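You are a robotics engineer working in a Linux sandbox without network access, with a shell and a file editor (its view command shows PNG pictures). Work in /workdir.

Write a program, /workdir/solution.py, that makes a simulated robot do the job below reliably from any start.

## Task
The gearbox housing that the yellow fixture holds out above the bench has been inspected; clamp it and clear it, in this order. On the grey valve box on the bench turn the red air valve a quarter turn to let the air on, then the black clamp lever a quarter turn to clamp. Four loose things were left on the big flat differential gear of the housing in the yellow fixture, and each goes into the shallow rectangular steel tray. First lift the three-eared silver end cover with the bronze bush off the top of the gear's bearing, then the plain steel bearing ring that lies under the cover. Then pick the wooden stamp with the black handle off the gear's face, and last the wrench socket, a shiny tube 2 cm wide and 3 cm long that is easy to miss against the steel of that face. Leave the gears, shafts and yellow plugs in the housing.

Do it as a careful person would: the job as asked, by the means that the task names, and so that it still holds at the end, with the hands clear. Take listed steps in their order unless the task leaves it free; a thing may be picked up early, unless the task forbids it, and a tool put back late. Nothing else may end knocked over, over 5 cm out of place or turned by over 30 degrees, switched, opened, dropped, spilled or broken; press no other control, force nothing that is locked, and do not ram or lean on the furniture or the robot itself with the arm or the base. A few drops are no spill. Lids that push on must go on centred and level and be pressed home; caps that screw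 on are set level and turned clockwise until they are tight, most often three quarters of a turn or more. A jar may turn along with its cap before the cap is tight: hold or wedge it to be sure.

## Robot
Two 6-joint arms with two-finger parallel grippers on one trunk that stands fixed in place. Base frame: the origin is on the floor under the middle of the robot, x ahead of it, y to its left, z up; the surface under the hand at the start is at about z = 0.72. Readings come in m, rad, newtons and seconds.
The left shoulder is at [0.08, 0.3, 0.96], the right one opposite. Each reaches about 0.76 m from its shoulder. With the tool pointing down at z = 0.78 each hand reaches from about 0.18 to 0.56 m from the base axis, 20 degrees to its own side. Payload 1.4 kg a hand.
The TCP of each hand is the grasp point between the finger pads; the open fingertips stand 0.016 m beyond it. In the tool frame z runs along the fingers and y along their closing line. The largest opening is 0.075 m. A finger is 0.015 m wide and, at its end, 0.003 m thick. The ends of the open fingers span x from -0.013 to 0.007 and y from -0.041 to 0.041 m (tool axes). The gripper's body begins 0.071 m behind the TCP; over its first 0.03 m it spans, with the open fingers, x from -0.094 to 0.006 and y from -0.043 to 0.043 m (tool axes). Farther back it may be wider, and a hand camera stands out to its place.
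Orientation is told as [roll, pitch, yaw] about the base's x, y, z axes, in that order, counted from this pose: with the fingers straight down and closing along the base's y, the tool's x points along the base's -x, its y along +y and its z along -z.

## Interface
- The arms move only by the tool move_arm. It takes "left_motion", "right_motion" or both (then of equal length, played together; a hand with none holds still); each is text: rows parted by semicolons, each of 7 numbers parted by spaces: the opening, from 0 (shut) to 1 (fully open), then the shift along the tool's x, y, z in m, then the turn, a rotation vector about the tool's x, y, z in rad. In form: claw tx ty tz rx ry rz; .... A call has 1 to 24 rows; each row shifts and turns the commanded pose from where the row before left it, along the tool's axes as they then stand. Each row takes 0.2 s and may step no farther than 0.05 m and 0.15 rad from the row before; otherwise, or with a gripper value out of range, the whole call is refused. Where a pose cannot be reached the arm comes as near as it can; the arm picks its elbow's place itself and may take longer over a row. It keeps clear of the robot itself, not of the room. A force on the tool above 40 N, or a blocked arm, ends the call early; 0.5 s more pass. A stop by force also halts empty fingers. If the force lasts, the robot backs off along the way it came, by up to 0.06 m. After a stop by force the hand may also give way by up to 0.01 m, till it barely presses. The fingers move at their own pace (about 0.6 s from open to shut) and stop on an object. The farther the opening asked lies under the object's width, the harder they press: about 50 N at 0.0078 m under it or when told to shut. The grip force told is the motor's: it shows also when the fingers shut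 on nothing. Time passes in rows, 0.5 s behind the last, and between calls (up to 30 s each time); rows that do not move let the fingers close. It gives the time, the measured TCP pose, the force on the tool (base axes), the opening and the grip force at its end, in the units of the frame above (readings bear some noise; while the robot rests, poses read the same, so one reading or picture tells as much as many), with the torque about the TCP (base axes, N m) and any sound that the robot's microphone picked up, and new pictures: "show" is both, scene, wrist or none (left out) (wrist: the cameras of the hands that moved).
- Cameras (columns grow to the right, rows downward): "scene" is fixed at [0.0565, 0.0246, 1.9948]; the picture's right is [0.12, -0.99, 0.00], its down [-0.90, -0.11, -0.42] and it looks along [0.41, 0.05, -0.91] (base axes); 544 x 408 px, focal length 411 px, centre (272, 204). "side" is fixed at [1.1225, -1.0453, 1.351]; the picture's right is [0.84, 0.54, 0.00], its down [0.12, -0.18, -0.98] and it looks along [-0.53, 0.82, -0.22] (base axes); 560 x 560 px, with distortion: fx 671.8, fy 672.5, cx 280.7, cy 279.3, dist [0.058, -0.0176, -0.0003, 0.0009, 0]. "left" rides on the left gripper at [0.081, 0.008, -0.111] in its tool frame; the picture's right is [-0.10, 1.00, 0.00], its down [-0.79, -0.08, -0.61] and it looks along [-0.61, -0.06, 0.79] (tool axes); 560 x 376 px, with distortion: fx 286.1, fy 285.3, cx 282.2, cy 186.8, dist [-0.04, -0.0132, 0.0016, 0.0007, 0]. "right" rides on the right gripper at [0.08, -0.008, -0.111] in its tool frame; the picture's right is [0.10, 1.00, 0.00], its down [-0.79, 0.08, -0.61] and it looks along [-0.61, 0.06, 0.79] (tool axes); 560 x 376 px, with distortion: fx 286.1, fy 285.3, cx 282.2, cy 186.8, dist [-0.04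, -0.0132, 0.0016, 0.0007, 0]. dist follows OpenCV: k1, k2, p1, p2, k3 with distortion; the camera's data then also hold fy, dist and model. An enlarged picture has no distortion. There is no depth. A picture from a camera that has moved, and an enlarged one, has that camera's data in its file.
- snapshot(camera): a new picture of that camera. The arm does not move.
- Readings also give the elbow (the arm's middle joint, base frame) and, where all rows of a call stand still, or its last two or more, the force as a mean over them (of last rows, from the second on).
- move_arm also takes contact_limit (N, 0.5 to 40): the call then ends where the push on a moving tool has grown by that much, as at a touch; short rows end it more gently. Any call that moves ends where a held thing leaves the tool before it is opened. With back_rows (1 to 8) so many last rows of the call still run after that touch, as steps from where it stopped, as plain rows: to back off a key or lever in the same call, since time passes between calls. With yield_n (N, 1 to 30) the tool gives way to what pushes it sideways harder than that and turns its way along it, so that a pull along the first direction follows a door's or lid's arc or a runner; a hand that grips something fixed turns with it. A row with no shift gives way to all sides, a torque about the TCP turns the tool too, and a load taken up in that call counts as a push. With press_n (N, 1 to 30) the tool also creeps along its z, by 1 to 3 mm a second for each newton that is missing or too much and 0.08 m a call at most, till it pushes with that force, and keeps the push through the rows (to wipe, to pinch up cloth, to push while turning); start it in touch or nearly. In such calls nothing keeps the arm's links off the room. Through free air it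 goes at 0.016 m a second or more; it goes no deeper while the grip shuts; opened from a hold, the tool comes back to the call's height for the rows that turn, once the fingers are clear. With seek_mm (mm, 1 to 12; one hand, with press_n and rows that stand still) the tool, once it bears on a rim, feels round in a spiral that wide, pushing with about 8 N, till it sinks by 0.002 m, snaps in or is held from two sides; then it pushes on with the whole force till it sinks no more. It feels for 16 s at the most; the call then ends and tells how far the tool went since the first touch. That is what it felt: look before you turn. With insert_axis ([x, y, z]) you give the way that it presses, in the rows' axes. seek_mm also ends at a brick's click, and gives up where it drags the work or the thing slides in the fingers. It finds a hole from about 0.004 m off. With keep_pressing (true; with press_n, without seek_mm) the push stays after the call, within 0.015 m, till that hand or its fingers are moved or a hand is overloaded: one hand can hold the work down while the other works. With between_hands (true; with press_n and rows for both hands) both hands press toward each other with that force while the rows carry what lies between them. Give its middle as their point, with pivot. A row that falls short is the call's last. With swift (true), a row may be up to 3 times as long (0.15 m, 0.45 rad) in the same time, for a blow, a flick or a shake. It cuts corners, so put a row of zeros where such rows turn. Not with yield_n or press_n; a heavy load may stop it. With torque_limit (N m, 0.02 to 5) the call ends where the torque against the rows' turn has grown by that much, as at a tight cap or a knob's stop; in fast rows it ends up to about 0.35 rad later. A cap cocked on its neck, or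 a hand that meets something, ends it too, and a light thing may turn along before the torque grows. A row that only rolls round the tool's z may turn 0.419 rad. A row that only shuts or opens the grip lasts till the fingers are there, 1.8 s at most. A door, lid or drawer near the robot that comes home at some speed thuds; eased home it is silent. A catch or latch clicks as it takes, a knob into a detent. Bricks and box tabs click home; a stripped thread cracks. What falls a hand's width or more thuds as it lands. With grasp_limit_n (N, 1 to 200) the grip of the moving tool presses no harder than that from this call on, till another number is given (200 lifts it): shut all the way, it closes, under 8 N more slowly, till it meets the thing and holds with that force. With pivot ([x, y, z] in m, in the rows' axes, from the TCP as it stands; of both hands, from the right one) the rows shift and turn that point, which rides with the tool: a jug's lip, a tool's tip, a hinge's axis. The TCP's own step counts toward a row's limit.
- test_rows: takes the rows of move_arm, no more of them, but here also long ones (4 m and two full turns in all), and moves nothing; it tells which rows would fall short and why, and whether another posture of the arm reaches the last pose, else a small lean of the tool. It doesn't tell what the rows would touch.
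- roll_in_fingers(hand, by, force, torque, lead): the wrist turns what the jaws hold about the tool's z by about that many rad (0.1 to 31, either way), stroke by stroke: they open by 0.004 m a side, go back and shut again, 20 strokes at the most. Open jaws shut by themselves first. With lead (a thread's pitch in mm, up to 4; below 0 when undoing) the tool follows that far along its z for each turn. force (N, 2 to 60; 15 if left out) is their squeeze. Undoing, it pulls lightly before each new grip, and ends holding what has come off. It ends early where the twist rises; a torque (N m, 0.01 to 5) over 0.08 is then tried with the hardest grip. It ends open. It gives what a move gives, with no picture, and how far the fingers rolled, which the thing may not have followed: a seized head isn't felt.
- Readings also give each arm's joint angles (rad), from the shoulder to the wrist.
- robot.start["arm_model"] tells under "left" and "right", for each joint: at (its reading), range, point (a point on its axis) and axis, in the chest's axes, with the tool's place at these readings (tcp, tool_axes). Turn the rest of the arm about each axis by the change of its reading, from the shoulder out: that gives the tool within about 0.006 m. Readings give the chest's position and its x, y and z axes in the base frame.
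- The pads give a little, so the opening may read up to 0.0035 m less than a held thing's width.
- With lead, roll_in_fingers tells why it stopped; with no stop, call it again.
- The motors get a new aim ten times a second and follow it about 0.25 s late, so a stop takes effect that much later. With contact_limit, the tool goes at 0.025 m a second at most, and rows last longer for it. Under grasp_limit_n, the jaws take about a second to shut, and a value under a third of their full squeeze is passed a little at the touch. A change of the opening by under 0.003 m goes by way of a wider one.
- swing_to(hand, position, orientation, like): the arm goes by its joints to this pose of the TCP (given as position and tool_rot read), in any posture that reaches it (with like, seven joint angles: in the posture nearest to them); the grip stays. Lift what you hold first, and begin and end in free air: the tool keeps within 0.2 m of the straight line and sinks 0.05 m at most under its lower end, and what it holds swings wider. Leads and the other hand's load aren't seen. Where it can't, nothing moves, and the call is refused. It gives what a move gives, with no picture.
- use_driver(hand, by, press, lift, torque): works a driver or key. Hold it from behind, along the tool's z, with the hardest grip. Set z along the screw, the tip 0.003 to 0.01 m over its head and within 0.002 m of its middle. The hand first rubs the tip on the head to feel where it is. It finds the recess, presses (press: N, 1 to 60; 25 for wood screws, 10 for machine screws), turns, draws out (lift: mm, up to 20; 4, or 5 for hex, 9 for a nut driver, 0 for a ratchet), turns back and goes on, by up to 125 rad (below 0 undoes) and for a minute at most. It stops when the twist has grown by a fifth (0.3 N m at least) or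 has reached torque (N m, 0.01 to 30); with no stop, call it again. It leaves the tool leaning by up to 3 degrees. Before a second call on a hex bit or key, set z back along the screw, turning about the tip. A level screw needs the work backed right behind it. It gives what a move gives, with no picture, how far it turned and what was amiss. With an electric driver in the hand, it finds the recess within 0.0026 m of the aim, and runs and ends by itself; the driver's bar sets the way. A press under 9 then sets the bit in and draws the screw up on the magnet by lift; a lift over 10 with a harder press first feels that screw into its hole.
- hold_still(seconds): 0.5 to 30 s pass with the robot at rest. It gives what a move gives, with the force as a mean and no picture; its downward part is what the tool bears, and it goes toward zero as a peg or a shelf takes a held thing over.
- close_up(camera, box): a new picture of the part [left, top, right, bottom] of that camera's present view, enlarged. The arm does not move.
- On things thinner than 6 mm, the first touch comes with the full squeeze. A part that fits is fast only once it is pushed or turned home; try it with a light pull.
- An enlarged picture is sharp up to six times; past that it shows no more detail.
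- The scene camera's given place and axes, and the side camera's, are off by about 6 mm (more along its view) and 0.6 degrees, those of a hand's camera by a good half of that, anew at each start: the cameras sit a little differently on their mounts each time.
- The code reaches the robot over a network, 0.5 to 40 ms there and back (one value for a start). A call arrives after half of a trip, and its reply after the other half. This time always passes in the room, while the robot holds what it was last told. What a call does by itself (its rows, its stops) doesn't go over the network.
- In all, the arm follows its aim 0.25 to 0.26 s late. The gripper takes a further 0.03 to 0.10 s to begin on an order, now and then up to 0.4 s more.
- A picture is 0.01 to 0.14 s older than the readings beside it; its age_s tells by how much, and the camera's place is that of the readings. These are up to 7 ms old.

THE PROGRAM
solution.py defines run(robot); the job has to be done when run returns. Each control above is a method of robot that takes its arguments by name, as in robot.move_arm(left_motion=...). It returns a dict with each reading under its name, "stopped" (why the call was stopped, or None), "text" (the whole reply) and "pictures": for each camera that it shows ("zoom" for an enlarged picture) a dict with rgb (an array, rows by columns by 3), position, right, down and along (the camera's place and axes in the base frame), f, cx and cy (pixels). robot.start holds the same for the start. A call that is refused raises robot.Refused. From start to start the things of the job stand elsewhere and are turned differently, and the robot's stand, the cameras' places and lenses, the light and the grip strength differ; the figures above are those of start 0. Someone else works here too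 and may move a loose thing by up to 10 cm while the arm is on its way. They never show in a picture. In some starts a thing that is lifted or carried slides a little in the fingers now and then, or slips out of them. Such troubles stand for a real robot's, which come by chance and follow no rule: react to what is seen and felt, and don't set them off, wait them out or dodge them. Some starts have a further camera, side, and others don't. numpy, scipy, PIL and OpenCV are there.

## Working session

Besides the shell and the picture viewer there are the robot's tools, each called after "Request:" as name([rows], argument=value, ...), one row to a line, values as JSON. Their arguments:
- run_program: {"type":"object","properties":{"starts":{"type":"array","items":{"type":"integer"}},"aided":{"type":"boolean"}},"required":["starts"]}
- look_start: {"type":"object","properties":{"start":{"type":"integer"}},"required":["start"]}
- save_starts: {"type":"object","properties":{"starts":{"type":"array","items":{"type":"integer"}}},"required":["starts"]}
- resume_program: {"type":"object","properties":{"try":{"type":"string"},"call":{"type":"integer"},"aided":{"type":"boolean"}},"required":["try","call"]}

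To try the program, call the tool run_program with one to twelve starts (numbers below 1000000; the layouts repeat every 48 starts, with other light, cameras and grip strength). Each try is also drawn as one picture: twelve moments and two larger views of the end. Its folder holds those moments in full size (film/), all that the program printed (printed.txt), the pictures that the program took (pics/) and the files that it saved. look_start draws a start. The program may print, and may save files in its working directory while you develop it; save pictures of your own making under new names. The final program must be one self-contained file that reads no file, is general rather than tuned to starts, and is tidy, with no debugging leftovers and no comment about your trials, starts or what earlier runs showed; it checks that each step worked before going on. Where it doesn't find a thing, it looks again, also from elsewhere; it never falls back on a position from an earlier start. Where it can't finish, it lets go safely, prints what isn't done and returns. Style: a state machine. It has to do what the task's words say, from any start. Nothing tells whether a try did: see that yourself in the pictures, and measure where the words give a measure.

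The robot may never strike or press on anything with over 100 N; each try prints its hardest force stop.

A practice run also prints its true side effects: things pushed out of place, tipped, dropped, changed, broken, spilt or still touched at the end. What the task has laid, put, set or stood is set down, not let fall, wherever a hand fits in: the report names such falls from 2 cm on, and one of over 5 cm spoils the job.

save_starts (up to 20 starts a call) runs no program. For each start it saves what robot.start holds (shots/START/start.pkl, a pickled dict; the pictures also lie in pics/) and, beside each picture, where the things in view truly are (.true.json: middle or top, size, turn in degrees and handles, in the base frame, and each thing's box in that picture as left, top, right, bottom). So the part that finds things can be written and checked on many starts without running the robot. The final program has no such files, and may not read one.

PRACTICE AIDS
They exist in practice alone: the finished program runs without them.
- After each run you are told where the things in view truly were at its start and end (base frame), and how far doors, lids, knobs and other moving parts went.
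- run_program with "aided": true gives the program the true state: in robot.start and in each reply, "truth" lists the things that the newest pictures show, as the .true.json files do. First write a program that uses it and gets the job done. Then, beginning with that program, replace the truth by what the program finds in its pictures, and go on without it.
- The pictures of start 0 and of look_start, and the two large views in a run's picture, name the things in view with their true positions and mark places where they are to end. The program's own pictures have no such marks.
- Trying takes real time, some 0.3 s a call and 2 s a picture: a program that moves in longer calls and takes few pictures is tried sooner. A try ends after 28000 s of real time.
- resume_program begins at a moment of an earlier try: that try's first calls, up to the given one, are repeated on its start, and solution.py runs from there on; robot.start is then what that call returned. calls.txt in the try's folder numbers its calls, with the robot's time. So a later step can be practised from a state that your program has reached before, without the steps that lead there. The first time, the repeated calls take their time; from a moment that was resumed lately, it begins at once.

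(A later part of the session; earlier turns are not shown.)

```bash
cd /workdir; cat src/10_geometry.py src/20_shapes.py
```

```text
"""Turns the air valve and the clamp lever, then clears four loose parts off the gear into the steel tray.

Things are found by fitting outlines of their shapes to the pictures. The joints are too soft to trust their readings,
so each hand measures its own error by looking at the things that it is about to work on."""
import collections
import contextlib
import copy
import math
import re
from dataclasses import dataclass, field
from itertools import islice, product
from typing import NamedTuple

import cv2
import numpy as np
from scipy.spatial.transform import Rotation

UP = np.array([0.0, 0.0, 1.0])
TOOL_DOWN = np.diag([-1.0, 1.0, -1.0])
WRIST = np.array([-0.045, 0.0, -0.24])  # in the tool's axes


# ---------------------------------------------------------------- geometry

def rot(vector):
    return cv2.Rodrigues(np.asarray(vector, float))[0]


def rotvec(matrix):
    return Rotation.from_matrix(matrix).as_rotvec()


def level(angle):
    """The level unit vector at a heading in degrees."""
    return np.array([math.cos(math.radians(angle)), math.sin(math.radians(angle)), 0.0])


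def bearing(vector):
    return math.degrees(math.atan2(vector[1], vector[0]))


def wrap(angle):
    return (angle + 180.0) % 360.0 - 180.0


def spin(angle):
    return rot(UP * math.radians(angle))


def attitude(heading, dip, roll=0.0):
    """Tool axes with the fingers along a heading, dipping below the horizon, and the jaws rolled from level."""
    return Rotation.from_euler('ZXY', [heading, roll, dip - 90.0], degrees=True).as_matrix() @ TOOL_DOWN


def angles_of(axes):
    """The heading, dip and roll of tool axes."""
    heading, roll, pitch = Rotation.from_matrix(axes @ TOOL_DOWN).as_euler('ZXY', degrees=True)
    return heading, pitch + 90.0, roll


def squared(axes):
    """The rotation nearest to rounded axes."""
    u, _, vt = np.linalg.svd(axes)
    return u @ vt


class Pose(NamedTuple):
    at: np.ndarray
    axes: np.ndarray

    def point(self, local):
        return self.at + self.axes @ local

    def outward(self, local):
        return Pose(self.point(local.at), self.axes @ local.axes)

    def inward(self, other):
        return Pose((other.at - self.at) @ self.axes, self.axes.T @ other.axes)

    def moved(self, back=0.0, up=0.0):
        """Drawn back level, away from where the fingers point, and raised."""
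        return Pose(self.at - level(angles_of(self.axes)[0]) * back + UP * up, self.axes)

    def backed(self, distance):
        """Drawn back along the fingers."""
        return Pose(self.at - self.axes[:, 2] * distance, self.axes)

    def tipped(self, angle):
        """With the fingers turned up about the wrist."""
        turn = rot([0.0, -math.radians(angle), 0.0])
        return self.outward(Pose(WRIST - turn @ WRIST, turn))

    def swung(self, centre, angle):
        return Pose(centre + spin(angle) @ (self.at - centre), spin(angle) @ self.axes)


def sample_line(line, spacing):
    """Evenly spaced points of a polyline, each with a second point a little farther on."""
    run = np.r_[0, np.cumsum(np.linalg.norm(np.diff(line, axis=0), axis=1))]
    count = max(1, round(run[-1] / spacing))
    steps = (np.arange(count)[:, None] + 0.5) * run[-1] / count + [0.0, 3e-4]
    return np.stack([np.interp(steps, run, line[:, k]) for k in range(3)], -1)


class Solid:
    """An upright prism or cone, in millimetres: a rectangle grown by a radius that may taper from foot to top.

    `seen` names the edges that show in pictures: foot, top, sides."""

    def __init__(self, z, radius=0.0, half=(0, 0), at=(0, 0), seen='fts', tint=None, filled=True, turn=0,
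                 arc=(0, 360), bore=0.0):
        self.z, self.radius, self.bore, self.half, self.at = (np.broadcast_to(pair, 2) / 1000.0
                                                              for pair in (z, radius, bore, half, at))
        self.seen, self.tint, self.filled, self.axes = seen, tint, filled, spin(turn)[:2, :2]
        self.middle = np.r_[self.at, self.z.mean()]
        angles = np.radians(np.linspace(*arc, 73) + 0.01)
        rays = np.stack([np.cos(angles), np.sin(angles)], 1)
        self.loops = [np.c_[(np.sign(rays) * self.half + size * rays) @ self.axes.T + self.at, np.full(73, height)]
                      for sizes in (self.radius, self.bore)[:1 + self.bore.any()]
                      for size, height in zip(sizes, self.z)]

    def edges(self, eye, spacing):
        foot, top = self.loops[:2]
        shown = [line for line, key in zip(self.loops, 'ftft') if key in self.seen]
        if 's' in self.seen:
            sight, middle = foot + top - 2 * eye, self.middle - eye
            spread = sight @ np.cross(middle, UP) / (sight @ middle)
            shown += [np.array([foot[i], top[i]]) for i in (spread.argmin(), spread.argmax())]
        return np.concatenate([sample_line(line, spacing) for line in shown])

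    def distance(self, points):
        flat = np.abs((points[..., :2] - self.at) @ self.axes) - self.half
        x, y, z = flat[..., 0], flat[..., 1], points[..., 2]
        out = np.hypot(np.maximum(x, 0), np.maximum(y, 0)) + np.minimum(np.maximum(x, y), 0)
        across = out - np.interp(z, self.z, self.radius)
        if self.bore.any():
            across = np.maximum(across, np.interp(z, self.z, self.bore) - out)
        along = np.maximum(self.z[0] - z, z - self.z[1])
        return np.where(along > 0, np.hypot(np.maximum(across, 0), along), np.maximum(across, along))


class Wire:
    """An edge through given points, in millimetres."""
    seen, tint, filled, middle = True, None, False, np.zeros(3)

    def __init__(self, points):
        self.points = np.array(points) / 1000.0

    def edges(self, eye, spacing):
        return sample_line(self.points, spacing)


class Thing:
    """A shape in some place: `at` is the origin of its solids, `turn` a heading in degrees or the shape's axes."""

    def __init__(self, shape, at, turn=0.0):
        self.shape, self.at = shape, np.array(at, float)
        self.axes = turn if np.ndim(turn) else spin(turn)
        self.yaw, self.upright = bearing(self.axes[:, 0]), self.axes[2, 2] > 0.99

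    def world(self, local):
        return self.at + np.asarray(local, float) @ self.axes.T

    def local(self, points):
        return (points - self.at) @ self.axes

    def hull(self):
        return self.world(np.concatenate([line for solid in self.shape for line in solid.loops]))

    def footprint(self):
        """The middle of the circle that it stands in, at the height of its lowest point, and that circle's radius."""
        hull = self.hull()
        middle, radius = cv2.minEnclosingCircle(np.float32(hull[:, :2] * 1000))
        return np.r_[np.divide(middle, 1000), hull[:, 2].min()], radius / 1000

    def shifted(self, shift):
        return Thing(self.shape, self.at + shift, self.axes)

    def swung(self, centre, angle):
        return Thing(self.shape, *Pose(self.at, self.axes).swung(centre, angle))

    def distance(self, points):
        local = self.local(points)
        return np.min([s.distance(local) for s in self.shape if s.filled] + [np.ones(local.shape[:-1])], axis=0)

    def hides(self, points, eye):
        sight = (eye - points) / np.linalg.norm(eye - points, axis=1, keepdims=True)
        rays = self.local(points[:, None] + sight[:, None] * np.geomspace(0.002, 0.13, 20)[:, None])
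        hidden = np.zeros(len(points), bool)
        for solid in self.shape:
            if solid.filled:
                near = np.abs(rays[..., 2] - solid.middle[2]) < np.ptp(solid.z) / 2
                hidden[np.nonzero(near)[0][solid.distance(rays[near]) < -0.0003]] = True
        return hidden

    def sketch(self, view, pixels):
        """Pairs of neighbouring points on the edges, with the tint and a spot inside the solid that each is on.

        Tints count only while the thing stands upright."""
        spacing = pixels * np.linalg.norm(self.at - view.eye) / view.f
        parts = [(solid, solid.edges(self.local(view.eye), spacing)) for solid in self.shape if solid.seen]
        return (self.world(np.concatenate([pairs for _, pairs in parts])),
                np.array([solid.tint if self.upright else None for solid, pairs in parts for _ in pairs]),
                self.world(np.concatenate([0.6 * pairs[:, 0] + 0.4 * solid.middle for solid, pairs in parts])))


# ---------------------------------------------------------------- shapes, in millimetres

def mark(z, radius=0.0, half=(0, 0), at=(0, 0), **more):
    """An outline that shows in pictures and takes no room."""
    return Solid(z, radius, half, at, seen='t', filled=False, **more)


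BENCH_Z = 0.72
FACE_Z = 1.161
HIGH_UP = 1.1  # what is higher than this is on the housing
BOX_HEIGHT = 0.055
SEAT = 0.040

GEAR = [Solid((-30, 0), 92, seen='t'), mark(0, 82), Solid((-1, 9), (65, 62), seen='t'), mark(9, 55),
        Solid((17, 20), 35.5, seen='fs'), Solid((20, 36), (35.5, 31), seen='ts'), Solid((9, 40), 27, seen='s')]
BOLTS = [(78, 106), (4, 115), (-46, 105), (-93, 68), (-113, -32), (-92, -74), (-41, -122), (3, -158)]
HOUSING = ([Solid((-200, -2), 111, seen=''), Solid((-20, -2), 15, (12, 0), (-117, 9), seen='', turn=-4),
            mark(-2, 104, arc=(90, 215)), mark(-2, 7, at=(-130, 9)), mark(-2, 15, at=(-129, 9), arc=(85, 265)),
            Solid((-200, -2), 1, (110, 45), (10, -120), seen='', turn=-42),
            Solid((-30, 30), 31, at=(55, -114), seen=''), Solid((-30, 26), 31, at=(131, 12), seen='')]
           + [mark(-2, 4.5, at=bolt) for bolt in BOLTS]
           + [mark(-2, 9.5, at=bolt, arc=bearing(bolt) + np.array([-80, 80])) for bolt in BOLTS]
           + [Solid((-30, -2), 3, at=bolt, seen='') for bolt in BOLTS])
BULGES = ([solid for solid in HOUSING if solid.filled]
          + [Solid((-200, -2), radius, at=at, seen='')
             for radius, at in (*zip((11, 11, 10, 11, 16, 13, 16, 16), BOLTS), (113, (0, 0)), (42, (-73, 33)),
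                                (15, (-130, 9)), (15, (-117, 8)))])
RING = [Solid((0, 16), 34.3, bore=(31, 25.7))]
EARS = {angle: 40 * level(angle)[:2] for angle in (0, 120, 240)}
COVER = ([Solid((0, 8.5), 35, bore=15), Solid((8.5, 19), 27, bore=15), Solid((19, 31), 14.7, bore=11.7, tint='tan')]
         + [Solid((0, 8.5), 9, at=at, seen='ft', arc=(angle - 110, angle + 110)) for angle, at in EARS.items()]
         + [mark(z, 4.8, at=at) for at in EARS.values() for z in (0, 8.5)])
STAMP = [Solid((0, 3.5), 0, (24, 12), seen='f'), Solid((3.5, 18), 1, (24, 12), tint='tan'),
         Solid((18, 41), (7, 6.2), seen='s', tint='black'), Solid((41, 54), (6.2, 12.3), seen='s', tint='black'),
         Solid((54, 60), (12.3, 13), seen='s'), Solid((60, 68), (13, 8.3), seen='ts')]
SOCKET = [Solid((0, 28), 9.5)]
TRAY = [Solid((0, 25), 12, (73, 93), filled=False, seen='t'), mark(2, 6, (73, 93))]
VALVE_BOX = [Solid((-55, 0), 3, (66, 121), (25, -90)), mark(0, 0, (7.5, 40), (-31.5, -20)),
             mark(0, 0, (7.5, 45), (-31.5, -150)), Solid((-41, -11), 0, (0, 75), (-45.5, -90), filled=False)]


def lever(tint):
    return [Solid((0, 22), 10.5, seen='fs', tint=tint), Solid((14, 32), 2, (33.5, 3.5), (26, 0), tint=tint)]


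FINGER_EDGES = [[(4.4, 41.2, 16.3), (4.4, 45, -8.7), (4.4, 61, -46.7)], [(4.4, 37.3, 13.3), (4.4, 42, -54.5)],
                [(1.4, 38.5, 17.3), (-1.6, 38, 16.5), (-7.6, 38, 14.3), (-19.6, 38.5, 2.3), (-32.8, 39, -12.7),
                 (-48, 40.4, -29)], [(4.4, 45, -61.2), (4.4, 60, -60.9)]]
OPEN_FINGERS = [Wire(np.array(edge) * [1, side, 1]) for edge in FINGER_EDGES for side in (1, -1)]
FINGER_SECTIONS = [(15, -8, 3.5), (8, -14, 4.5), (0, -21, 6), (-9, -29, 7.5), (-20, -39, 12), (-32, -50, 17),
                   (-46, -62, 23.5), (-60, -70, 23.5)]  # place along the finger, upper edge, thickness
FULL_OPENING = 0.075
EMPTY = 0.0015  # the most that the jaws read when they are shut on nothing
FINGERTIP = np.array([0.0065, 0.0, 0.016])  # its lower corner
PAD = np.array([-0.002, 0.0, 0.006])
BLACK_PIVOT = np.array([0.0, -0.125, 0.0])
TRAY_WALLS = [Solid((0, 25), 1, half, at, seen='') for side in (1, -1)
              for half, at in (((2, 104), (82 * side, 0)), ((84, 2), (0, 102 * side)))]
BENCH = [Solid((-470, -441), 0, (215, 450), (-170, -275), seen='')]  # its front part, from the gear's face
BLUE_TRAY = ([Solid((-441, -423), 1, (3, 170), (-114, -59), seen='')]
             + [Solid((-441, -415), 27, at=(-67, y), seen='') for y in (61, -19, -99, -179)])
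TRUNK = Thing([Solid((820, 905), 10, (125, 420), (50, 0), seen='')]
              + [Solid((905, 1010), 60, at=(70, 300 * side), seen='') for side in (1, -1)], np.zeros(3))
```

```bash
cd /workdir; cat src/30_vision.py
```

```text
# ---------------------------------------------------------------- pictures and model fitting

class View:
    """A picture without distortion, and the pinhole camera that took it."""

    def __init__(self, picture):
        self.eye = np.array(picture['position'], float)
        self.axes = squared(np.stack([picture[k] for k in ('right', 'down', 'along')], 1))
        self.f = float(picture['f'])
        self.centre = np.array([picture['cx'], picture['cy']]) - 0.5
        self.rgb = np.ascontiguousarray(picture['rgb'])
        self.size = np.array(self.rgb.shape[1::-1])
        if picture.get('dist') is not None:
            ideal = np.array([[self.f, 0, self.centre[0]], [0, self.f, self.centre[1]], [0, 0, 1]])
            real = ideal.copy()
            real[1, 1] = picture.get('fy', self.f)
            maps = cv2.initUndistortRectifyMap(real, np.array(picture['dist'], float), None, ideal,
                                               tuple(self.size), cv2.CV_32FC1)
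            self.rgb = cv2.remap(self.rgb, *maps, cv2.INTER_CUBIC, borderMode=cv2.BORDER_REPLICATE)
        self.tone = np.log(self.rgb.astype(np.float32) + 15)
        self.tone -= np.median(self.tone - self.tone.mean(2, keepdims=True), axis=(0, 1)) + np.median(self.tone)
        self.maps = {}

    def placed(self, pose):
        view = copy.copy(self)
        view.eye, view.axes = pose
        return view

    def pixels(self, points):
        local = (points - self.eye) @ self.axes
        return self.centre + self.f * local[..., :2] / np.maximum(local[..., 2:], 1e-3)

    def on_plane(self, pixels, z):
        rays = np.concatenate([(pixels - self.centre) / self.f, np.ones_like(pixels[..., :1])], -1) @ self.axes.T
        return self.eye + rays * (z - self.eye[2]) / rays[..., 2:]

    def shows(self, points, border=2):
        pixels = self.pixels(points)
        return ((pixels > border) & (pixels < self.size - 1 - border)).all(-1)

    def covered(self, balls):
        """The pixels that show balls, each given by its centre and radius."""
        mask = np.zeros(self.size[::-1], np.uint8)
        for centre, radius in balls:
            size = self.f * radius / max((centre - self.eye) @ self.axes[:, 2], radius)
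            cv2.circle(mask, [int(value) for value in self.pixels(centre)], int(size), 1, -1)
        return mask > 0

    def detail(self):
        """The picture without its shading."""
        return cv2.GaussianBlur(self.tone, (0, 0), 0.8) - cv2.GaussianBlur(self.tone, (0, 0), 2.5)

    def edge_map(self, blur):
        """Edge strength, evened out over the picture, as a vector at twice the edge's angle."""
        if blur not in self.maps:
            tone = cv2.GaussianBlur(self.tone, (0, 0), 1.0)
            du, dv = cv2.Sobel(tone, -1, 1, 0) / 8, cv2.Sobel(tone, -1, 0, 1) / 8
            power = (du * du + dv * dv).mean(2)
            scale = cv2.GaussianBlur(power, (0, 0), 2.5) + 0.5 * power + 0.012 ** 2
            vectors = np.dstack([(dv * dv - du * du).mean(2) / scale, (-2 * du * dv).mean(2) / scale])
            self.maps[blur] = cv2.GaussianBlur(vectors, (0, 0), blur) if blur else vectors
        return self.maps[blur]

    def tint_map(self, tint):
        """From 0 to 1: how much each pixel has that colour."""
        if tint not in self.maps:
            red, green, blue = cv2.split(cv2.GaussianBlur(self.tone, (0, 0), 0.7))
            self.maps[tint] = {
                'tan': np.exp(-((red - green - 0.19) / 0.12) ** 2 - ((green - blue - 0.42) / 0.24) ** 2),
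                'red': np.clip((red - green - np.abs(green - blue) - 0.15) / 0.3, 0, 1),
                'black': np.clip((-np.maximum(red, blue) - 0.15) / 0.5, 0, 1)}[tint]
        return self.maps[tint]


class Sketch:
    """What a view would show of some things, to be scored for many trial moves of them at once."""

    def __init__(self, view, things, others=(), border=4, most=600):
        pairs, tints, spots = map(np.concatenate, zip(*(thing.sketch(view, 2.5) for thing in things)))
        free = view.shows(pairs[:, 0], border)
        for thing in (*things, *others):
            free[free] = ~thing.hides(pairs[free, 0], view.eye)
        _, apart = np.unique(view.pixels(pairs[free, 0]) // 3 @ [1, 10000], return_index=True)
        kept = np.nonzero(free)[0][np.sort(apart)][::len(apart) // most + 1]
        self.view, self.pairs = view, pairs[kept]
        self.spots = {tint: spots[kept][tints[kept] == tint] for tint in sorted(set(tints[kept]) - {None})}

    def scores(self, turns, shifts, blur=0):
        """Edge and tint scores when the things' points p go to turn @ p + shift."""
        view = self.view
        matrices = np.float32(view.axes.T @ turns)
        offsets = np.float32((shifts - view.eye) @ view.axes)[..., None]

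        def project(points):
            local = matrices @ np.float32(points.T) + offsets
            scale = np.float32(view.f) / np.maximum(local[:, 2], 1e-3)
            return local[:, 0] * scale + np.float32(view.centre[0]), local[:, 1] * scale + np.float32(view.centre[1])

        if not len(self.pairs):
            return np.zeros((2, len(turns)))
        (u, v), (du, dv) = project(self.pairs[:, 0]), project(self.pairs[:, 1])
        du, dv = du - u, dv - v
        seen = cv2.remap(view.edge_map(blur), u, v, cv2.INTER_LINEAR)
        edges = (seen[..., 0] * (du * du - dv * dv) + seen[..., 1] * 2 * du * dv) / (du * du + dv * dv + 1e-9)
        tints = [cv2.remap(view.tint_map(tint), *project(spots), cv2.INTER_LINEAR).mean(1)
                 for tint, spots in self.spots.items()]
        return np.array([edges.mean(1), np.mean(tints, axis=0) if tints else np.zeros(len(turns))])

    def information(self, pivot):
        """How firmly the edges pin down a shift and a turn about the pivot: an inverse covariance."""
        points = self.pairs[:, 0]
        pixels = self.view.pixels(points)
        across = (self.view.pixels(self.pairs[:, 1]) - pixels)[:, ::-1] * [1, -1]
        across /= np.linalg.norm(across, axis=1, keepdims=True) + 1e-9
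        moves = [*np.eye(3), *(np.cross(axis, points - pivot) for axis in np.eye(3))]
        slopes = np.array([((self.view.pixels(points + 1e-5 * move) - pixels) * across).sum(1) for move in moves]) * 1e5
        return 5 * slopes @ slopes.T / len(points)


class Fit:
    """The rigid move of sketched things that their view bears out best, found by differential evolution.

    The move is a shift (m) and a turn (rad) about the pivot; the columns of `spread` span the likely moves."""

    def __init__(self, sketch, pivot, spread, samples=2000, pull=0.02, allowed=None):
        self.sketch, self.pivot, self.spread = sketch, np.array(pivot, float), np.array(spread, float)
        self.pull, self.allowed, self.free = pull, allowed, self.spread.any(axis=0)
        random = np.random.default_rng(0)
        pool = random.uniform(-1, 1, (samples, 6))
        if allowed:
            pool = pool[allowed(self.pivot + pool @ self.spread[:3].T)]
        merits = np.concatenate([self.merits(part, 2.5) for part in np.array_split(pool, samples // 500 + 1)])
        size = 120 if samples > 1000 else 50
        pool = pool[np.argsort(-merits)[:size]]
        for blur, rounds, leaders in ((2.5, 12, size // 2), (1.2, 12, size // 4), (0, 22, size // 10)):
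            merits = self.merits(pool, blur)
            for _ in range(rounds):
                leader = pool[random.choice(np.argsort(-merits)[:leaders], size)]
                stride = random.uniform(0.2, 0.9, (size, 1))
                near = np.argsort(np.linalg.norm((leader[:, None] - pool) * self.free, axis=2), axis=1)
                a, b = pool[near[np.arange(size), random.integers(0, size // 4, (2, size))]]
                trials = leader + stride * (a - b) + random.normal(0, 0.004 * (blur + 0.3), (size, 6))
                trials = np.clip(trials, -1.5, 1.5)
                gains = self.merits(trials, blur)
                better = gains > merits
                pool[better], merits[better] = trials[better], gains[better]
        best = pool[merits.argmax()][None]
        self.move = self.spread @ best[0]
        (self.turn,), (self.shift,) = self.moves(best)
        self.edges, self.tint = sketch.scores(*self.moves(best))[:, 0]

    def moves(self, trials):
        turns = Rotation.from_rotvec(trials @ self.spread[3:].T).as_matrix()
        return turns, self.pivot - turns @ self.pivot + trials @ self.spread[:3].T

    def merits(self, trials, blur):
        edges, tints = self.sketch.scores(*self.moves(trials), blur)
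        merits = edges + (0.05 + 0.1 * blur) * tints - self.pull * trials ** 2 @ self.free
        if self.allowed:
            merits -= ~self.allowed(self.pivot + trials @ self.spread[:3].T)
        return merits

    def carried(self, thing):
        return Thing(thing.shape, self.turn @ thing.at + self.shift, self.turn @ thing.axes)

    def undone(self, pose):
        """A camera's or hand's pose, moved the other way, so that the things may stay where they are."""
        return Pose(self.shift, self.turn).inward(pose)


def seek(view, things, reach, swing=0.0, others=(), samples=2000, allowed=None, rise=0.0, tilt=0.0):
    """The things, moved together to fit a view, and the fit.

    They slide by up to reach and rise (m), and turn by up to swing and tilt (degrees)."""
    spread = np.r_[np.broadcast_to(reach, 2), rise, np.radians([tilt, tilt, swing])]
    for border, most in ((-999, 150), (4, 600)):
        fit = Fit(Sketch(view, things, others, border, most), things[0].at, np.diag(spread), samples, 0.005, allowed)
        things = [fit.carried(thing) for thing in things]
        spread, samples = np.minimum(spread, np.repeat([0.004, 0.08], 3)), 500
    return things, fit


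def recognise(view, shape, rests, spot, reach):
    """How a shape lies near a spot on a surface, and how well that fits the view.

    It is tried on its rests, each given as a tilt and a twist in degrees, and then as leaning on something."""
    steps = np.arange(-reach, reach + 0.001, 0.003)
    shifts = np.array([(x, y, 0) for x, y in product(steps, steps) if math.hypot(x, y) < reach + 0.005])
    turns, found = np.broadcast_to(np.eye(3), (len(shifts), 3, 3)), []
    leans = product(range(20, 180, 35), {twist for _, twist in rests})
    for (tilt, twist), play in [(rest, 2) for rest in rests] + [(lean, 18) for lean in leans]:
        if play > 2 and max(score for _, score in found) > 0.6:
            break
        guesses = []
        for heading in range(0, 360, 15):
            thing = Thing(shape, spot, spin(heading) @ rot([0, math.radians(tilt), 0]) @ spin(twist))
            thing = thing.shifted(spot - thing.footprint()[0])
            merits = Sketch(view, [thing], most=150).scores(turns, shifts, 3.0)[0]
            guesses.append((merits.max(), thing.shifted(shifts[merits.argmax()])))
        for _, thing in sorted(guesses, key=lambda guess: -guess[0])[:2]:
            (thing,), fit = seek(view, [thing], 0.005, 10, samples=1000, tilt=play)
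            found.append((thing, fit.edges - 0.005 * play))
    return max(found, key=lambda pair: pair[1])


def patches(mask):
    """The middles of the patches in a mask, the largest first."""
    _, _, stats, middles = cv2.connectedComponentsWithStats(np.uint8(mask))
    areas = stats[1:, cv2.CC_STAT_AREA]
    return [middles[1 + k] for k in np.argsort(-areas) if areas[k] >= 8]


def odd_spot(view, gear, others):
    """Where a small upright thing breaks the circles of the gear's turned face, and how clearly."""
    radii = np.arange(0.057, 0.0895, 0.001)
    face = (gear.at + np.array([level(angle) for angle in np.arange(0, 360, 0.75)])[:, None] * radii[:, None]
            + UP * np.interp(radii, [0.062, 0.065], [0.0095, 0.0005])[:, None])
    tone = cv2.remap(cv2.GaussianBlur(view.tone, (0, 0), 0.8), np.float32(view.pixels(face)), None, cv2.INTER_LINEAR)
    steps = np.abs(2 * tone - np.roll(tone, 2, 0) - np.roll(tone, -2, 0)).mean(2)
    steps = np.clip(steps / np.maximum(np.median(steps, axis=0), np.median(steps) + 1e-4) - 2, 0, 4)
    face = face.reshape(-1, 3)
    hidden = np.any([thing.hides(face, view.eye) for thing in (gear, *others)], axis=0)
    steps[cv2.dilate(np.uint8(hidden).reshape(steps.shape), np.ones((9, 7))) > 0] = 0
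    slopes, grid = (view.eye - face) / (view.eye - face)[:, 2:], np.arange(-0.1005, 0.101, 0.001)
    votes = [np.histogram2d(*(face - gear.at + slopes * (z - face[:, 2:])).T[:2], grid, weights=steps.ravel())[0]
             for z in gear.at[2] + np.linspace(0.004, 0.024, 5)]
    votes = cv2.GaussianBlur(np.mean(votes, axis=0), (0, 0), 5)
    return gear.at + np.r_[grid[list(np.unravel_index(votes.argmax(), votes.shape))] + 0.0005, 0], votes.max()
```

```bash
cd /workdir; cat src/40_arm.py src/50_cell.py
```

```text
# ---------------------------------------------------------------- the arms

class Trouble(Exception):
    """A step did not work out."""


class Chain:
    """The joints of one arm, to tell beforehand which poses it reaches."""

    def __init__(self, start, side):
        model = start['arm_model'][side]
        chest, origin = np.array(start['chest axes'], float).T, np.array(start['chest position'], float)
        self.free = [k for k, (low, high) in enumerate(model['range']) if high > low]
        self.at = np.array(model['at'])[self.free]
        self.low, self.high = np.array(model['range'])[self.free].T + [[0.04], [-0.04]]
        self.high[3] = min(self.high[3], 1.25)  # bent farther, the gripper can meet the wrist
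        self.points = np.array(model['point'])[self.free] @ chest.T + origin
        self.axes = np.array(model['axis'])[self.free] @ chest.T
        self.tool = Pose(chest @ model['tcp'] + origin, squared(chest @ np.array(model['tool_axes']).T))
        self.shoulder = self.points[1]

    def forward(self, angles):
        """The tool's pose and its Jacobian."""
        turn, shift, points, axes = np.eye(3), np.zeros(3), [], []
        for point, axis, change in zip(self.points, self.axes, angles - self.at):
            points.append(turn @ point + shift)
            axes.append(turn @ axis)
            joint = rot(axis * change)
            turn, shift = turn @ joint, turn @ (point - joint @ point) + shift
        tool = Pose(turn @ self.tool.at + shift, turn @ self.tool.axes)
        return tool, np.vstack([np.cross(axes, tool.at - np.array(points)).T, np.transpose(axes)])

    def solve(self, pose, bend, slack=0.0):
        """The nearest joint readings with the elbow's at `bend` or more, and whether they give the pose."""
        angles, low, scale = self.at, np.r_[self.low[:2], bend, self.low[3:]], np.repeat([1, 0.2], 3)
        for _ in range(25):
            tool, jacobian = self.forward(angles + slack)
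            miss = np.r_[pose.at - tool.at, cv2.Rodrigues(pose.axes @ tool.axes.T)[0].ravel()] * scale
            if np.linalg.norm(miss) < 5e-4:
                return angles, True
            jacobian *= scale[:, None]
            step = jacobian.T @ np.linalg.solve(jacobian @ jacobian.T + 1e-5 * np.eye(6), miss)
            angles = np.clip(angles + step / max(1, np.abs(step).max() / 0.4), low, self.high)
        return angles, False


class Belief:
    """A Kalman filter for how a hand truly stands at one site.

    It holds how far each joint is off its reading, and how far the site is off where the scene camera puts it."""
    SPREAD = np.r_[np.radians([0.8, 0.8, 1.0, 4.0, 1.5, 1.2]), 0.007, 0.007, 0.005]
    DRIFT = np.r_[np.radians([0.07, 0.07, 0.1, 0.3, 0.25, 0.25]), 0.0005, 0.0005, 0.0005]

    def __init__(self):
        self.error, self.doubt, self.angles = np.zeros(9), np.diag(self.SPREAD ** 2), None

    def drift(self, angles):
        if self.angles is not None:
            self.doubt += np.diag(self.DRIFT ** 2) * (1 + 6 * np.linalg.norm(angles - self.angles))
        self.angles = angles

    def learn(self, jacobian, move, information):
        expected = jacobian @ self.doubt @ jacobian.T
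        gain = self.doubt @ jacobian.T @ np.linalg.inv(expected)
        self.error += gain @ move
        self.doubt -= gain @ (expected - np.linalg.inv(np.linalg.inv(expected) + information)) @ gain.T


class Hand:
    """One arm. Its poses are true ones: the readings plus an error that the hand's camera measures."""

    def __init__(self, robot, side):
        self.robot, self.side, self.reply = robot, side, robot.start
        self.outward = 1 if side == 'left' else -1
        self.chain = Chain(robot.start, side)
        self.command = self.reading()
        self.claw, self.laden = 1.0, False
        self.site, self.beliefs = None, collections.defaultdict(Belief)
        self.camera = View(robot.start['pictures'][side])
        self.mount = self.find_mount(self.camera)

    def find_mount(self, view):
        """Where the camera sits on the hand, from its picture of the open fingers."""
        view = view.placed(self.reading().inward(Pose(view.eye, view.axes)))
        fit = Fit(Sketch(view, [Thing(OPEN_FINGERS, np.zeros(3))]), view.eye, 0.013 * np.eye(6), 3000)
        return fit.undone(Pose(view.eye, view.axes)) if fit.edges > 0.35 else Pose(view.eye, view.axes)

    def reading(self):
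        turn = Rotation.from_euler('xyz', self.reply[self.side + '_tool_rot']).as_matrix()
        return Pose(np.array(self.reply[self.side + '_position'], float), turn @ TOOL_DOWN)

    def angles(self):
        return np.array(self.reply[self.side + '_joint angles'])[self.chain.free]

    def error_at(self, angles):
        """The tool's true pose at some joint readings, in the axes of the pose that is read there."""
        error = self.beliefs[self.site].error
        true = self.chain.forward(angles + error[:6])[0]
        return self.chain.forward(angles)[0].inward(Pose(true.at + error[6:], true.axes))

    def pose(self):
        return self.reading().outward(self.error_at(self.angles()))

    def solve(self, pose):
        error = self.beliefs[self.site].error
        return self.chain.solve(Pose(pose.at - error[6:], pose.axes), 0.52, error[:6])

    def as_read(self, pose):
        return pose.outward(self.error_at(self.solve(pose)[0]).inward(Pose(np.zeros(3), np.eye(3))))

    def width(self):
        return self.reply[self.side + '_grip_width']

    def lag(self):
        return np.linalg.norm(self.command.at - self.reading().at)

    def reaches(self, *poses):
        return all(self.solve(pose)[1] for pose in poses)

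    def within_reach(self, command):
        """A commanded pose, with the fingers as much flatter as keeps the elbow from straightening."""
        poses = [Pose(command.at, command.axes @ rot([0, -tilt, 0])) for tilt in np.arange(0, 0.35, 0.01)]
        return next((pose for pose in poses if self.chain.solve(pose, 0.48)[1]), command)

    def heading_to(self, point):
        return bearing(point - self.chain.shoulder)

    def steepest(self, at, heading, dips):
        """The pose at a point with the first of the dips that the arm can take."""
        poses = [Pose(at, attitude(heading, dip)) for dip in dips]
        return next((pose for pose in poses if self.reaches(pose)), poses[-1])

    def send(self, rows, **options):
        """Play rows. Gives how many of them ran, since a row that is out of reach ends the call."""
        text = '; '.join(' '.join('%.5f' % value for value in (self.claw, *row)) for row in rows)
        self.reply = self.robot.move_arm(**{self.side + '_motion': text}, **options)
        stopped, short = self.reply['stopped'], re.search(r'out of reach.*?row (\d+)', self.reply['text'])
        for row in rows:
            self.command = self.command.outward(Pose(row[:3], rot(row[3:])))
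        sagging = self.laden and self.lag() < 0.06
        if stopped or short:
            self.command = self.reading()
        if stopped and not (sagging and 'blocked' in stopped):
            raise Trouble('the %s arm %s' % (self.side, stopped))
        return int(short[1]) if short else len(rows)

    def steps(self, goals, pace):
        """Poses on straight lines from the commanded one through the goals, starting and ending gently."""
        knots = [self.command, *goals]
        turns = [rotvec(a.axes.T @ b.axes) for a, b in zip(knots, goals)]
        run = np.cumsum([0] + [max(np.linalg.norm(b.at - a.at), np.linalg.norm(turn) / 3, 1e-6)
                               for a, b, turn in zip(knots, goals, turns)])
        count = math.ceil(run[-1] / pace) + 1
        strides = np.minimum(np.minimum(np.arange(count), np.arange(count)[::-1]) + 1, 2)
        places = np.interp(np.cumsum(strides) / strides.sum() * run[-1], run, np.arange(len(knots)))
        return [Pose(knots[k].at + (place - k) * (knots[k + 1].at - knots[k].at),
                     knots[k].axes @ rot((place - k) * turns[k]))
                for place, k in zip(places, np.minimum(places.astype(int), len(turns) - 1))]

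    def follow(self, goals, pace, lead=0.03, **options):
        """Go through the goals, leading the command by what the soft joints now trail it, up to lead (m)."""
        reading = self.reading()
        lag = np.r_[self.command.at - reading.at, rotvec(self.command.axes @ reading.axes.T)]
        lag *= min(1.0, lead / (np.linalg.norm(lag[:3]) + 1e-9))
        poses = self.steps([self.within_reach(Pose(goal.at + lag[:3], rot(lag[3:]) @ goal.axes))
                            for goal in map(self.as_read, goals)], pace)
        for _ in range(8):
            rows = [before.inward(pose) for before, pose in zip([self.command, *poses], poses[:24])]
            poses = poses[self.send([np.r_[row.at, rotvec(row.axes)] for row in rows], **options):]
            if not poses:
                return
            poses = self.steps(poses[1:] or poses, pace)
        raise Trouble('the way is beyond the reach of the %s arm' % self.side)

    def travel(self, *goals, **options):
        self.follow(goals, 0.02 if self.laden else 0.035, **options)

    def creep(self, *goals, **options):
        self.follow(goals, 0.008, **options)

    def aim(self, point):
        """Bring the TCP in line with a point by the wrist alone, whose joints stick the least."""
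        for _ in range(4):
            angles = self.chain.solve(self.command, 0.3)[0]
            tool, jacobian = self.chain.forward(angles)
            turn = np.linalg.lstsq(jacobian[:3, 3:5], point - self.pose().at, rcond=None)[0]
            size = np.linalg.norm(jacobian[:3, 3:5] @ turn)
            if size < 0.002:
                return
            angles = angles + np.r_[0, 0, 0, turn * min(1.0, 0.008 / size), 0]
            row = tool.inward(self.chain.forward(angles)[0])
            self.send([np.r_[row.at, rotvec(row.axes)], np.zeros(6)])

    def stroke(self, way):
        """Come down to a way and push along it until its end, a firm stop, or a lever that snaps free; then rise."""
        places = np.array([pose.at for pose in way])
        self.travel(way[0].moved(up=0.065))
        self.creep(way[0].moved(up=0.04))
        self.creep(way[0])
        for _ in range(30):
            gaps = np.linalg.norm((places - self.pose().at)[:, :2], axis=1)
            left = len(way) - 1 - gaps.argmin()
            if left == 0 or gaps.min() > 0.010 or self.lag() > (0.028 if left < 12 else 0.088):
                break
            self.creep(way[min(gaps.argmin() + 6, len(way) - 1)], lead=0.09)
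        self.creep(self.pose(), lead=0.0)
        self.travel(self.pose().moved(up=0.06), lead=0.0)

    def open_to(self, width):
        self.claw = min(width / FULL_OPENING, 1.0)
        self.send(np.zeros((3, 6)), grasp_limit_n=200)

    def share_in_view(self, pose, points):
        return self.camera.placed(pose.outward(self.mount)).shows(points, 20).mean()

    def look(self):
        self.reply = self.robot.hold_still(seconds=0.5)
        picture = self.robot.snapshot(camera=self.side)['pictures'][self.side]
        return View(picture).placed(self.pose().outward(self.mount))

    def register(self, things, others=()):
        """Look at known things, which others may hide, and learn the hand's error from them. Gives the view."""
        view, belief = self.look(), self.beliefs[self.site]
        first = belief.angles is None
        belief.drift(self.angles())
        jacobian = np.c_[self.chain.forward(self.angles())[1], np.eye(6, 3)]
        spread = 2.5 * np.linalg.cholesky(jacobian @ belief.doubt @ jacobian.T)
        start = pose = self.pose()
        rough = (1, 30000, -50, 200) if first else (1, 4000, -5, 200)
        for share, samples, border, most in (rough, (0.3, 1000, 4, 600)):
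            sketch = Sketch(view.placed(pose.outward(self.mount)), things, others, border, most)
            fit = Fit(sketch, pose.at, share * spread, samples, 0.02 * share)
            pose = fit.undone(pose)
        if fit.edges < (0.24 if first else 0.2):
            del self.beliefs[self.site]
            raise Trouble('the %s hand does not recognise what is before it' % self.side)
        belief.learn(jacobian, np.r_[pose.at - start.at, rotvec(pose.axes @ start.axes.T)], sketch.information(pose.at))
        return view.placed(self.pose().outward(self.mount))

    def bulk(self):
        """Balls (centre, radius) that hold the whole arm."""
        tool = self.pose()
        joints = [self.chain.shoulder, self.reply[self.side + '_elbow'], tool.point(WRIST), tool.backed(0.05).at]
        return [(centre, 0.085) for a, b in zip(joints, joints[1:]) for centre in np.linspace(a, b, 8)]

    def outline(self, opening):
        """Balls (centres in the tool's axes, radii) that stand for the fingers, the body and the camera."""
        balls = [(x, side * (opening * 500 + y), z, 1.5)
                 for z, upper, thick in FINGER_SECTIONS for side in (1, -1)
                 for x, y in ((5, 1.5), (5, thick - 1.5), (upper / 2, thick - 1.5), (upper + 1.5, 1.5))]
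        balls += [(x, y, z, 6) for x in (0, -45, -88) for y in (-50, -25, 0, 25, 50) for z in (-72, -100)]
        balls += [(-40, 0, z, 40) for z in (-140, -180, -220)]
        balls += [(x, 8 * self.outward, -115, radius) for x, radius in ((20, 9), (38, 9), (56, 9), (81, 13))]
        balls = np.array(balls) / 1000.0
        return balls[:, :3], balls[:, 3]

    def clearance(self, at, axes, opening, obstacles):
        """The least gap between the hand and the obstacles, for one tool position or many."""
        centres, radii = self.outline(opening)
        points = np.asarray(at)[..., None, :] + centres @ axes.T
        return np.min([(thing.distance(points) - radii).min(-1) for thing in obstacles], axis=0)


# ---------------------------------------------------------------- where things are

class Pinch(NamedTuple):
    """A place to hold a fallen part by, in millimetres about its axis. The jaws close across that axis or along it."""
    radius: float
    z: float
    width: float
    axial: bool = False


@dataclass(eq=False)
class Part:
    """A loose thing to be cleared. Lengths are in metres."""
    name: str
    shape: list
    tips: float          # height of the fingertips above its foot, to take it off the gear
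    opening: float       # of the jaws as they come in for that
    widths: tuple        # least and most between the jaws when they hold it so
    corner: tuple        # of the tray that it goes to
    rests: list          # the ways that it can lie after a fall
    pinches: list
    place: str = 'gear'  # or 'astray', 'tray', 'lost'
    thing: Thing = None  # as it was last seen
    missed: list = field(default_factory=list)    # headings from which the hand did not get it
    searches: list = field(default_factory=list)  # whether each found it


class Cell:
    """What the cameras have shown of the work place."""

    def __init__(self, robot, hands):
        self.robot, self.hands = robot, hands
        self.cover = Part('end cover', COVER, 0.019, 0.045, (0.025, 0.033), (1, 1),
                          [(0, 0), (180, 0), (138, 22), (138, 98)],
                          [Pinch(0, 25, 29), Pinch(25, 4, 20), Pinch(24, 9.5, 19, True), Pinch(0, 14, 54)])
        self.ring = Part('bearing ring', RING, -0.003, 0.075, (0.063, 0.071), (-1, -1), [(0, 0), (180, 0), (90, 0)],
                         [Pinch(30, 8, 9), Pinch(0, 8, 68.6), Pinch(30, 8, 16, True)])
        self.stamp = Part('stamp', STAMP, 0.041, 0.050, (0.010, 0.028), (1, -1), [(0, 0), (98, 0), (92, 90)],
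                          [Pinch(0, 31, 14), Pinch(0, 57, 26)])
        self.socket = Part('socket', SOCKET, 0.011, 0.042, (0.016, 0.031), (-1, 1), [(0, 0), (83, 0)],
                           [Pinch(0, 14, 19), Pinch(0, 14, 28, True)])
        self.parts = [self.cover, self.ring, self.stamp, self.socket]
        self.gear = self.box = self.tray = self.levers = None
        self.scene = View(robot.start['pictures']['scene'])
        self.backdrop = np.full(self.scene.rgb.shape, np.nan)

    def next_part(self):
        return next((part for part in self.parts if part.place in ('gear', 'astray')), None)

    def things_on(self, place, *but):
        return [part.thing for part in self.parts if part.thing and part.place == place and part not in but]

    def fixed(self, shape):
        return Thing(shape, self.gear.at, self.gear.yaw)

    def in_tray(self, thing):
        return (np.abs(self.tray.local(thing.hull())[:, :2]) < TRAY[0].half + TRAY[0].radius + 0.002).all()

    # ---- pictures

    def snapshot(self, camera):
        return View(self.robot.snapshot(camera=camera)['pictures'][camera])

    def overview(self):
        self.scene = self.snapshot('scene')
        return self.scene

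    def views(self):
        """The overview, and then what each other camera shows."""
        yield self.scene
        yield from (self.snapshot(camera) for camera in self.robot.start['pictures'] if camera != 'scene')

    def close_up(self, point, radius):
        scene = self.scene
        half = radius * scene.f / np.linalg.norm(point - scene.eye) * scene.size / scene.size[1]
        corner = np.clip(scene.pixels(point) - half, 0, scene.size - 2 * half)
        box = [int(value) for value in (*corner, *(corner + 2 * half))]
        return View(self.robot.close_up(camera='scene', box=box)['pictures']['zoom'])

    def behind_arms(self):
        return self.scene.covered(ball for hand in self.hands for ball in hand.bulk())

    def keep_backdrop(self):
        """Note how the work place looks wherever the arms have hidden it so far."""
        fresh = np.isnan(self.backdrop[..., 0]) & ~self.behind_arms()
        self.backdrop[fresh] = self.scene.detail()[fresh]

    def changes(self):
        """Spots on the bench where the overview differs from the backdrop for no known reason."""
        before = np.nan_to_num(self.backdrop)
        change = np.abs(self.scene.detail() - before) - 0.5 * cv2.dilate(np.abs(before), np.ones((3, 3)))
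        known = [(at + UP * 0.01, size + 0.01) for at, size in map(Thing.footprint, self.things_on('tray'))]
        change[self.behind_arms() | self.scene.covered(known)] = 0
        marked = cv2.GaussianBlur(np.clip(change.max(2), 0, 0.06), (0, 0), 3) > 0.014
        for pixel in patches(marked):
            low, high = (self.scene.on_plane(pixel, z) - UP * 0.01 for z in (BENCH_Z + 0.01, FACE_Z))
            if self.fixed(BENCH).distance(low) < 0.005 < min(self.box.distance(low), self.fixed(BULGES).distance(high)):
                yield low

    # ---- finding things: each tells whether it did

    def find_box(self, view):
        found = []
        for pixel in patches(view.tint_map('red') > 0.5)[:8]:
            box = Thing(VALVE_BOX, view.on_plane(pixel, BENCH_Z + BOX_HEIGHT + 0.025) - UP * 0.025)
            things = [box, Thing(lever('red'), box.at, -90), Thing(lever('black'), box.world(BLACK_PIVOT))]
            found.append(seek(view, things, 0.035, 100, samples=5000))
        if not found:
            return False
        things, _ = max(found, key=lambda pair: pair[1].edges)
        view = self.close_up(things[0].world([0.02, -0.09, 0]), 0.16)
        (self.box, *self.levers), fit = seek(view, things, 0.02, 8, samples=10000)
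        return fit.edges > 0.25

    def find_gear(self, view):
        at = np.array([0.6, 0.0, FACE_Z])
        things = [Thing(GEAR, at), Thing(RING, at + UP * SEAT), Thing(COVER[:3], at + UP * (SEAT + 0.016))]
        things, _ = seek(view, things, (0.3, 0.6), samples=40000)
        view = self.close_up(things[0].at, 0.17)
        (gear, self.ring.thing, cover), fit = seek(view, things, 0.02, samples=4000)
        (self.cover.thing,), _ = seek(view, [Thing(COVER, cover.at)], 0.002, 60)
        (housing,), _ = seek(view, [Thing(HOUSING, gear.at, self.box.yaw)], 0.002, 10, [gear], 1000)
        self.gear = Thing(GEAR + HOUSING, gear.at, housing.yaw)
        return fit.edges > 0.25

    def find_tray(self, view):
        """Anywhere on the bench at first, and later near where it was; what lies in it has gone along."""
        old = self.tray or Thing(TRAY, [0.42, 0, BENCH_Z])
        reach, samples = (0.12, 20000) if self.tray else ((0.3, 0.6), 100000)
        (tray,), _ = seek(view, [old], reach, 90, samples=samples)
        (tray,), fit = seek(self.close_up(tray.at, 0.16), [tray], 0.015, 5, samples=4000)
        if fit.edges < 0.25:
            return False
        self.tray = Thing(TRAY, tray.at, old.yaw + wrap(2 * (tray.yaw - old.yaw)) / 2)
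        for part in self.parts:
            if part.place == 'tray':
                part.thing = part.thing.swung(old.at, self.tray.yaw - old.yaw).shifted(tray.at - old.at)
        return True

    def find_on_gear(self, part, view):
        """Standing on the gear: where it was last, or else anywhere on the face."""
        others = self.things_on('gear', part, self.socket)
        if part is self.socket:
            at, clearness = odd_spot(view, self.gear, others)
            if clearness > 1.2:
                part.thing = Thing(SOCKET, at)
            return clearness > 1.2

        def on_face(points):
            return np.abs(np.linalg.norm(points - self.gear.at, axis=1) - 0.078) < 0.016

        guess = part.thing
        for _ in range(2):
            if guess:
                (thing,), fit = seek(view, [guess], 0.008, 15 * (part is not self.ring), [self.gear, *others])
                if fit.edges > 0.38:
                    part.thing = thing
                    return True
            if part is self.stamp:
                (guess,), _ = seek(view, [Thing(STAMP, self.gear.at)], 0.094, 90, samples=200000, allowed=on_face)
        return False

    def find_fallen(self, part, spot, reach, least):
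        """Any way up, within some reach of a spot."""
        thing, score = recognise(self.close_up(spot, reach + 0.06), part.shape, part.rests, spot, reach)
        if score > least:
            part.thing, part.place = thing, 'tray' if self.in_tray(thing) else 'astray'
        return score > least

    def find_on_bench(self, part):
        return any(self.find_fallen(part, spot, 0.027, 0.34) for spot in islice(self.changes(), 4))
```

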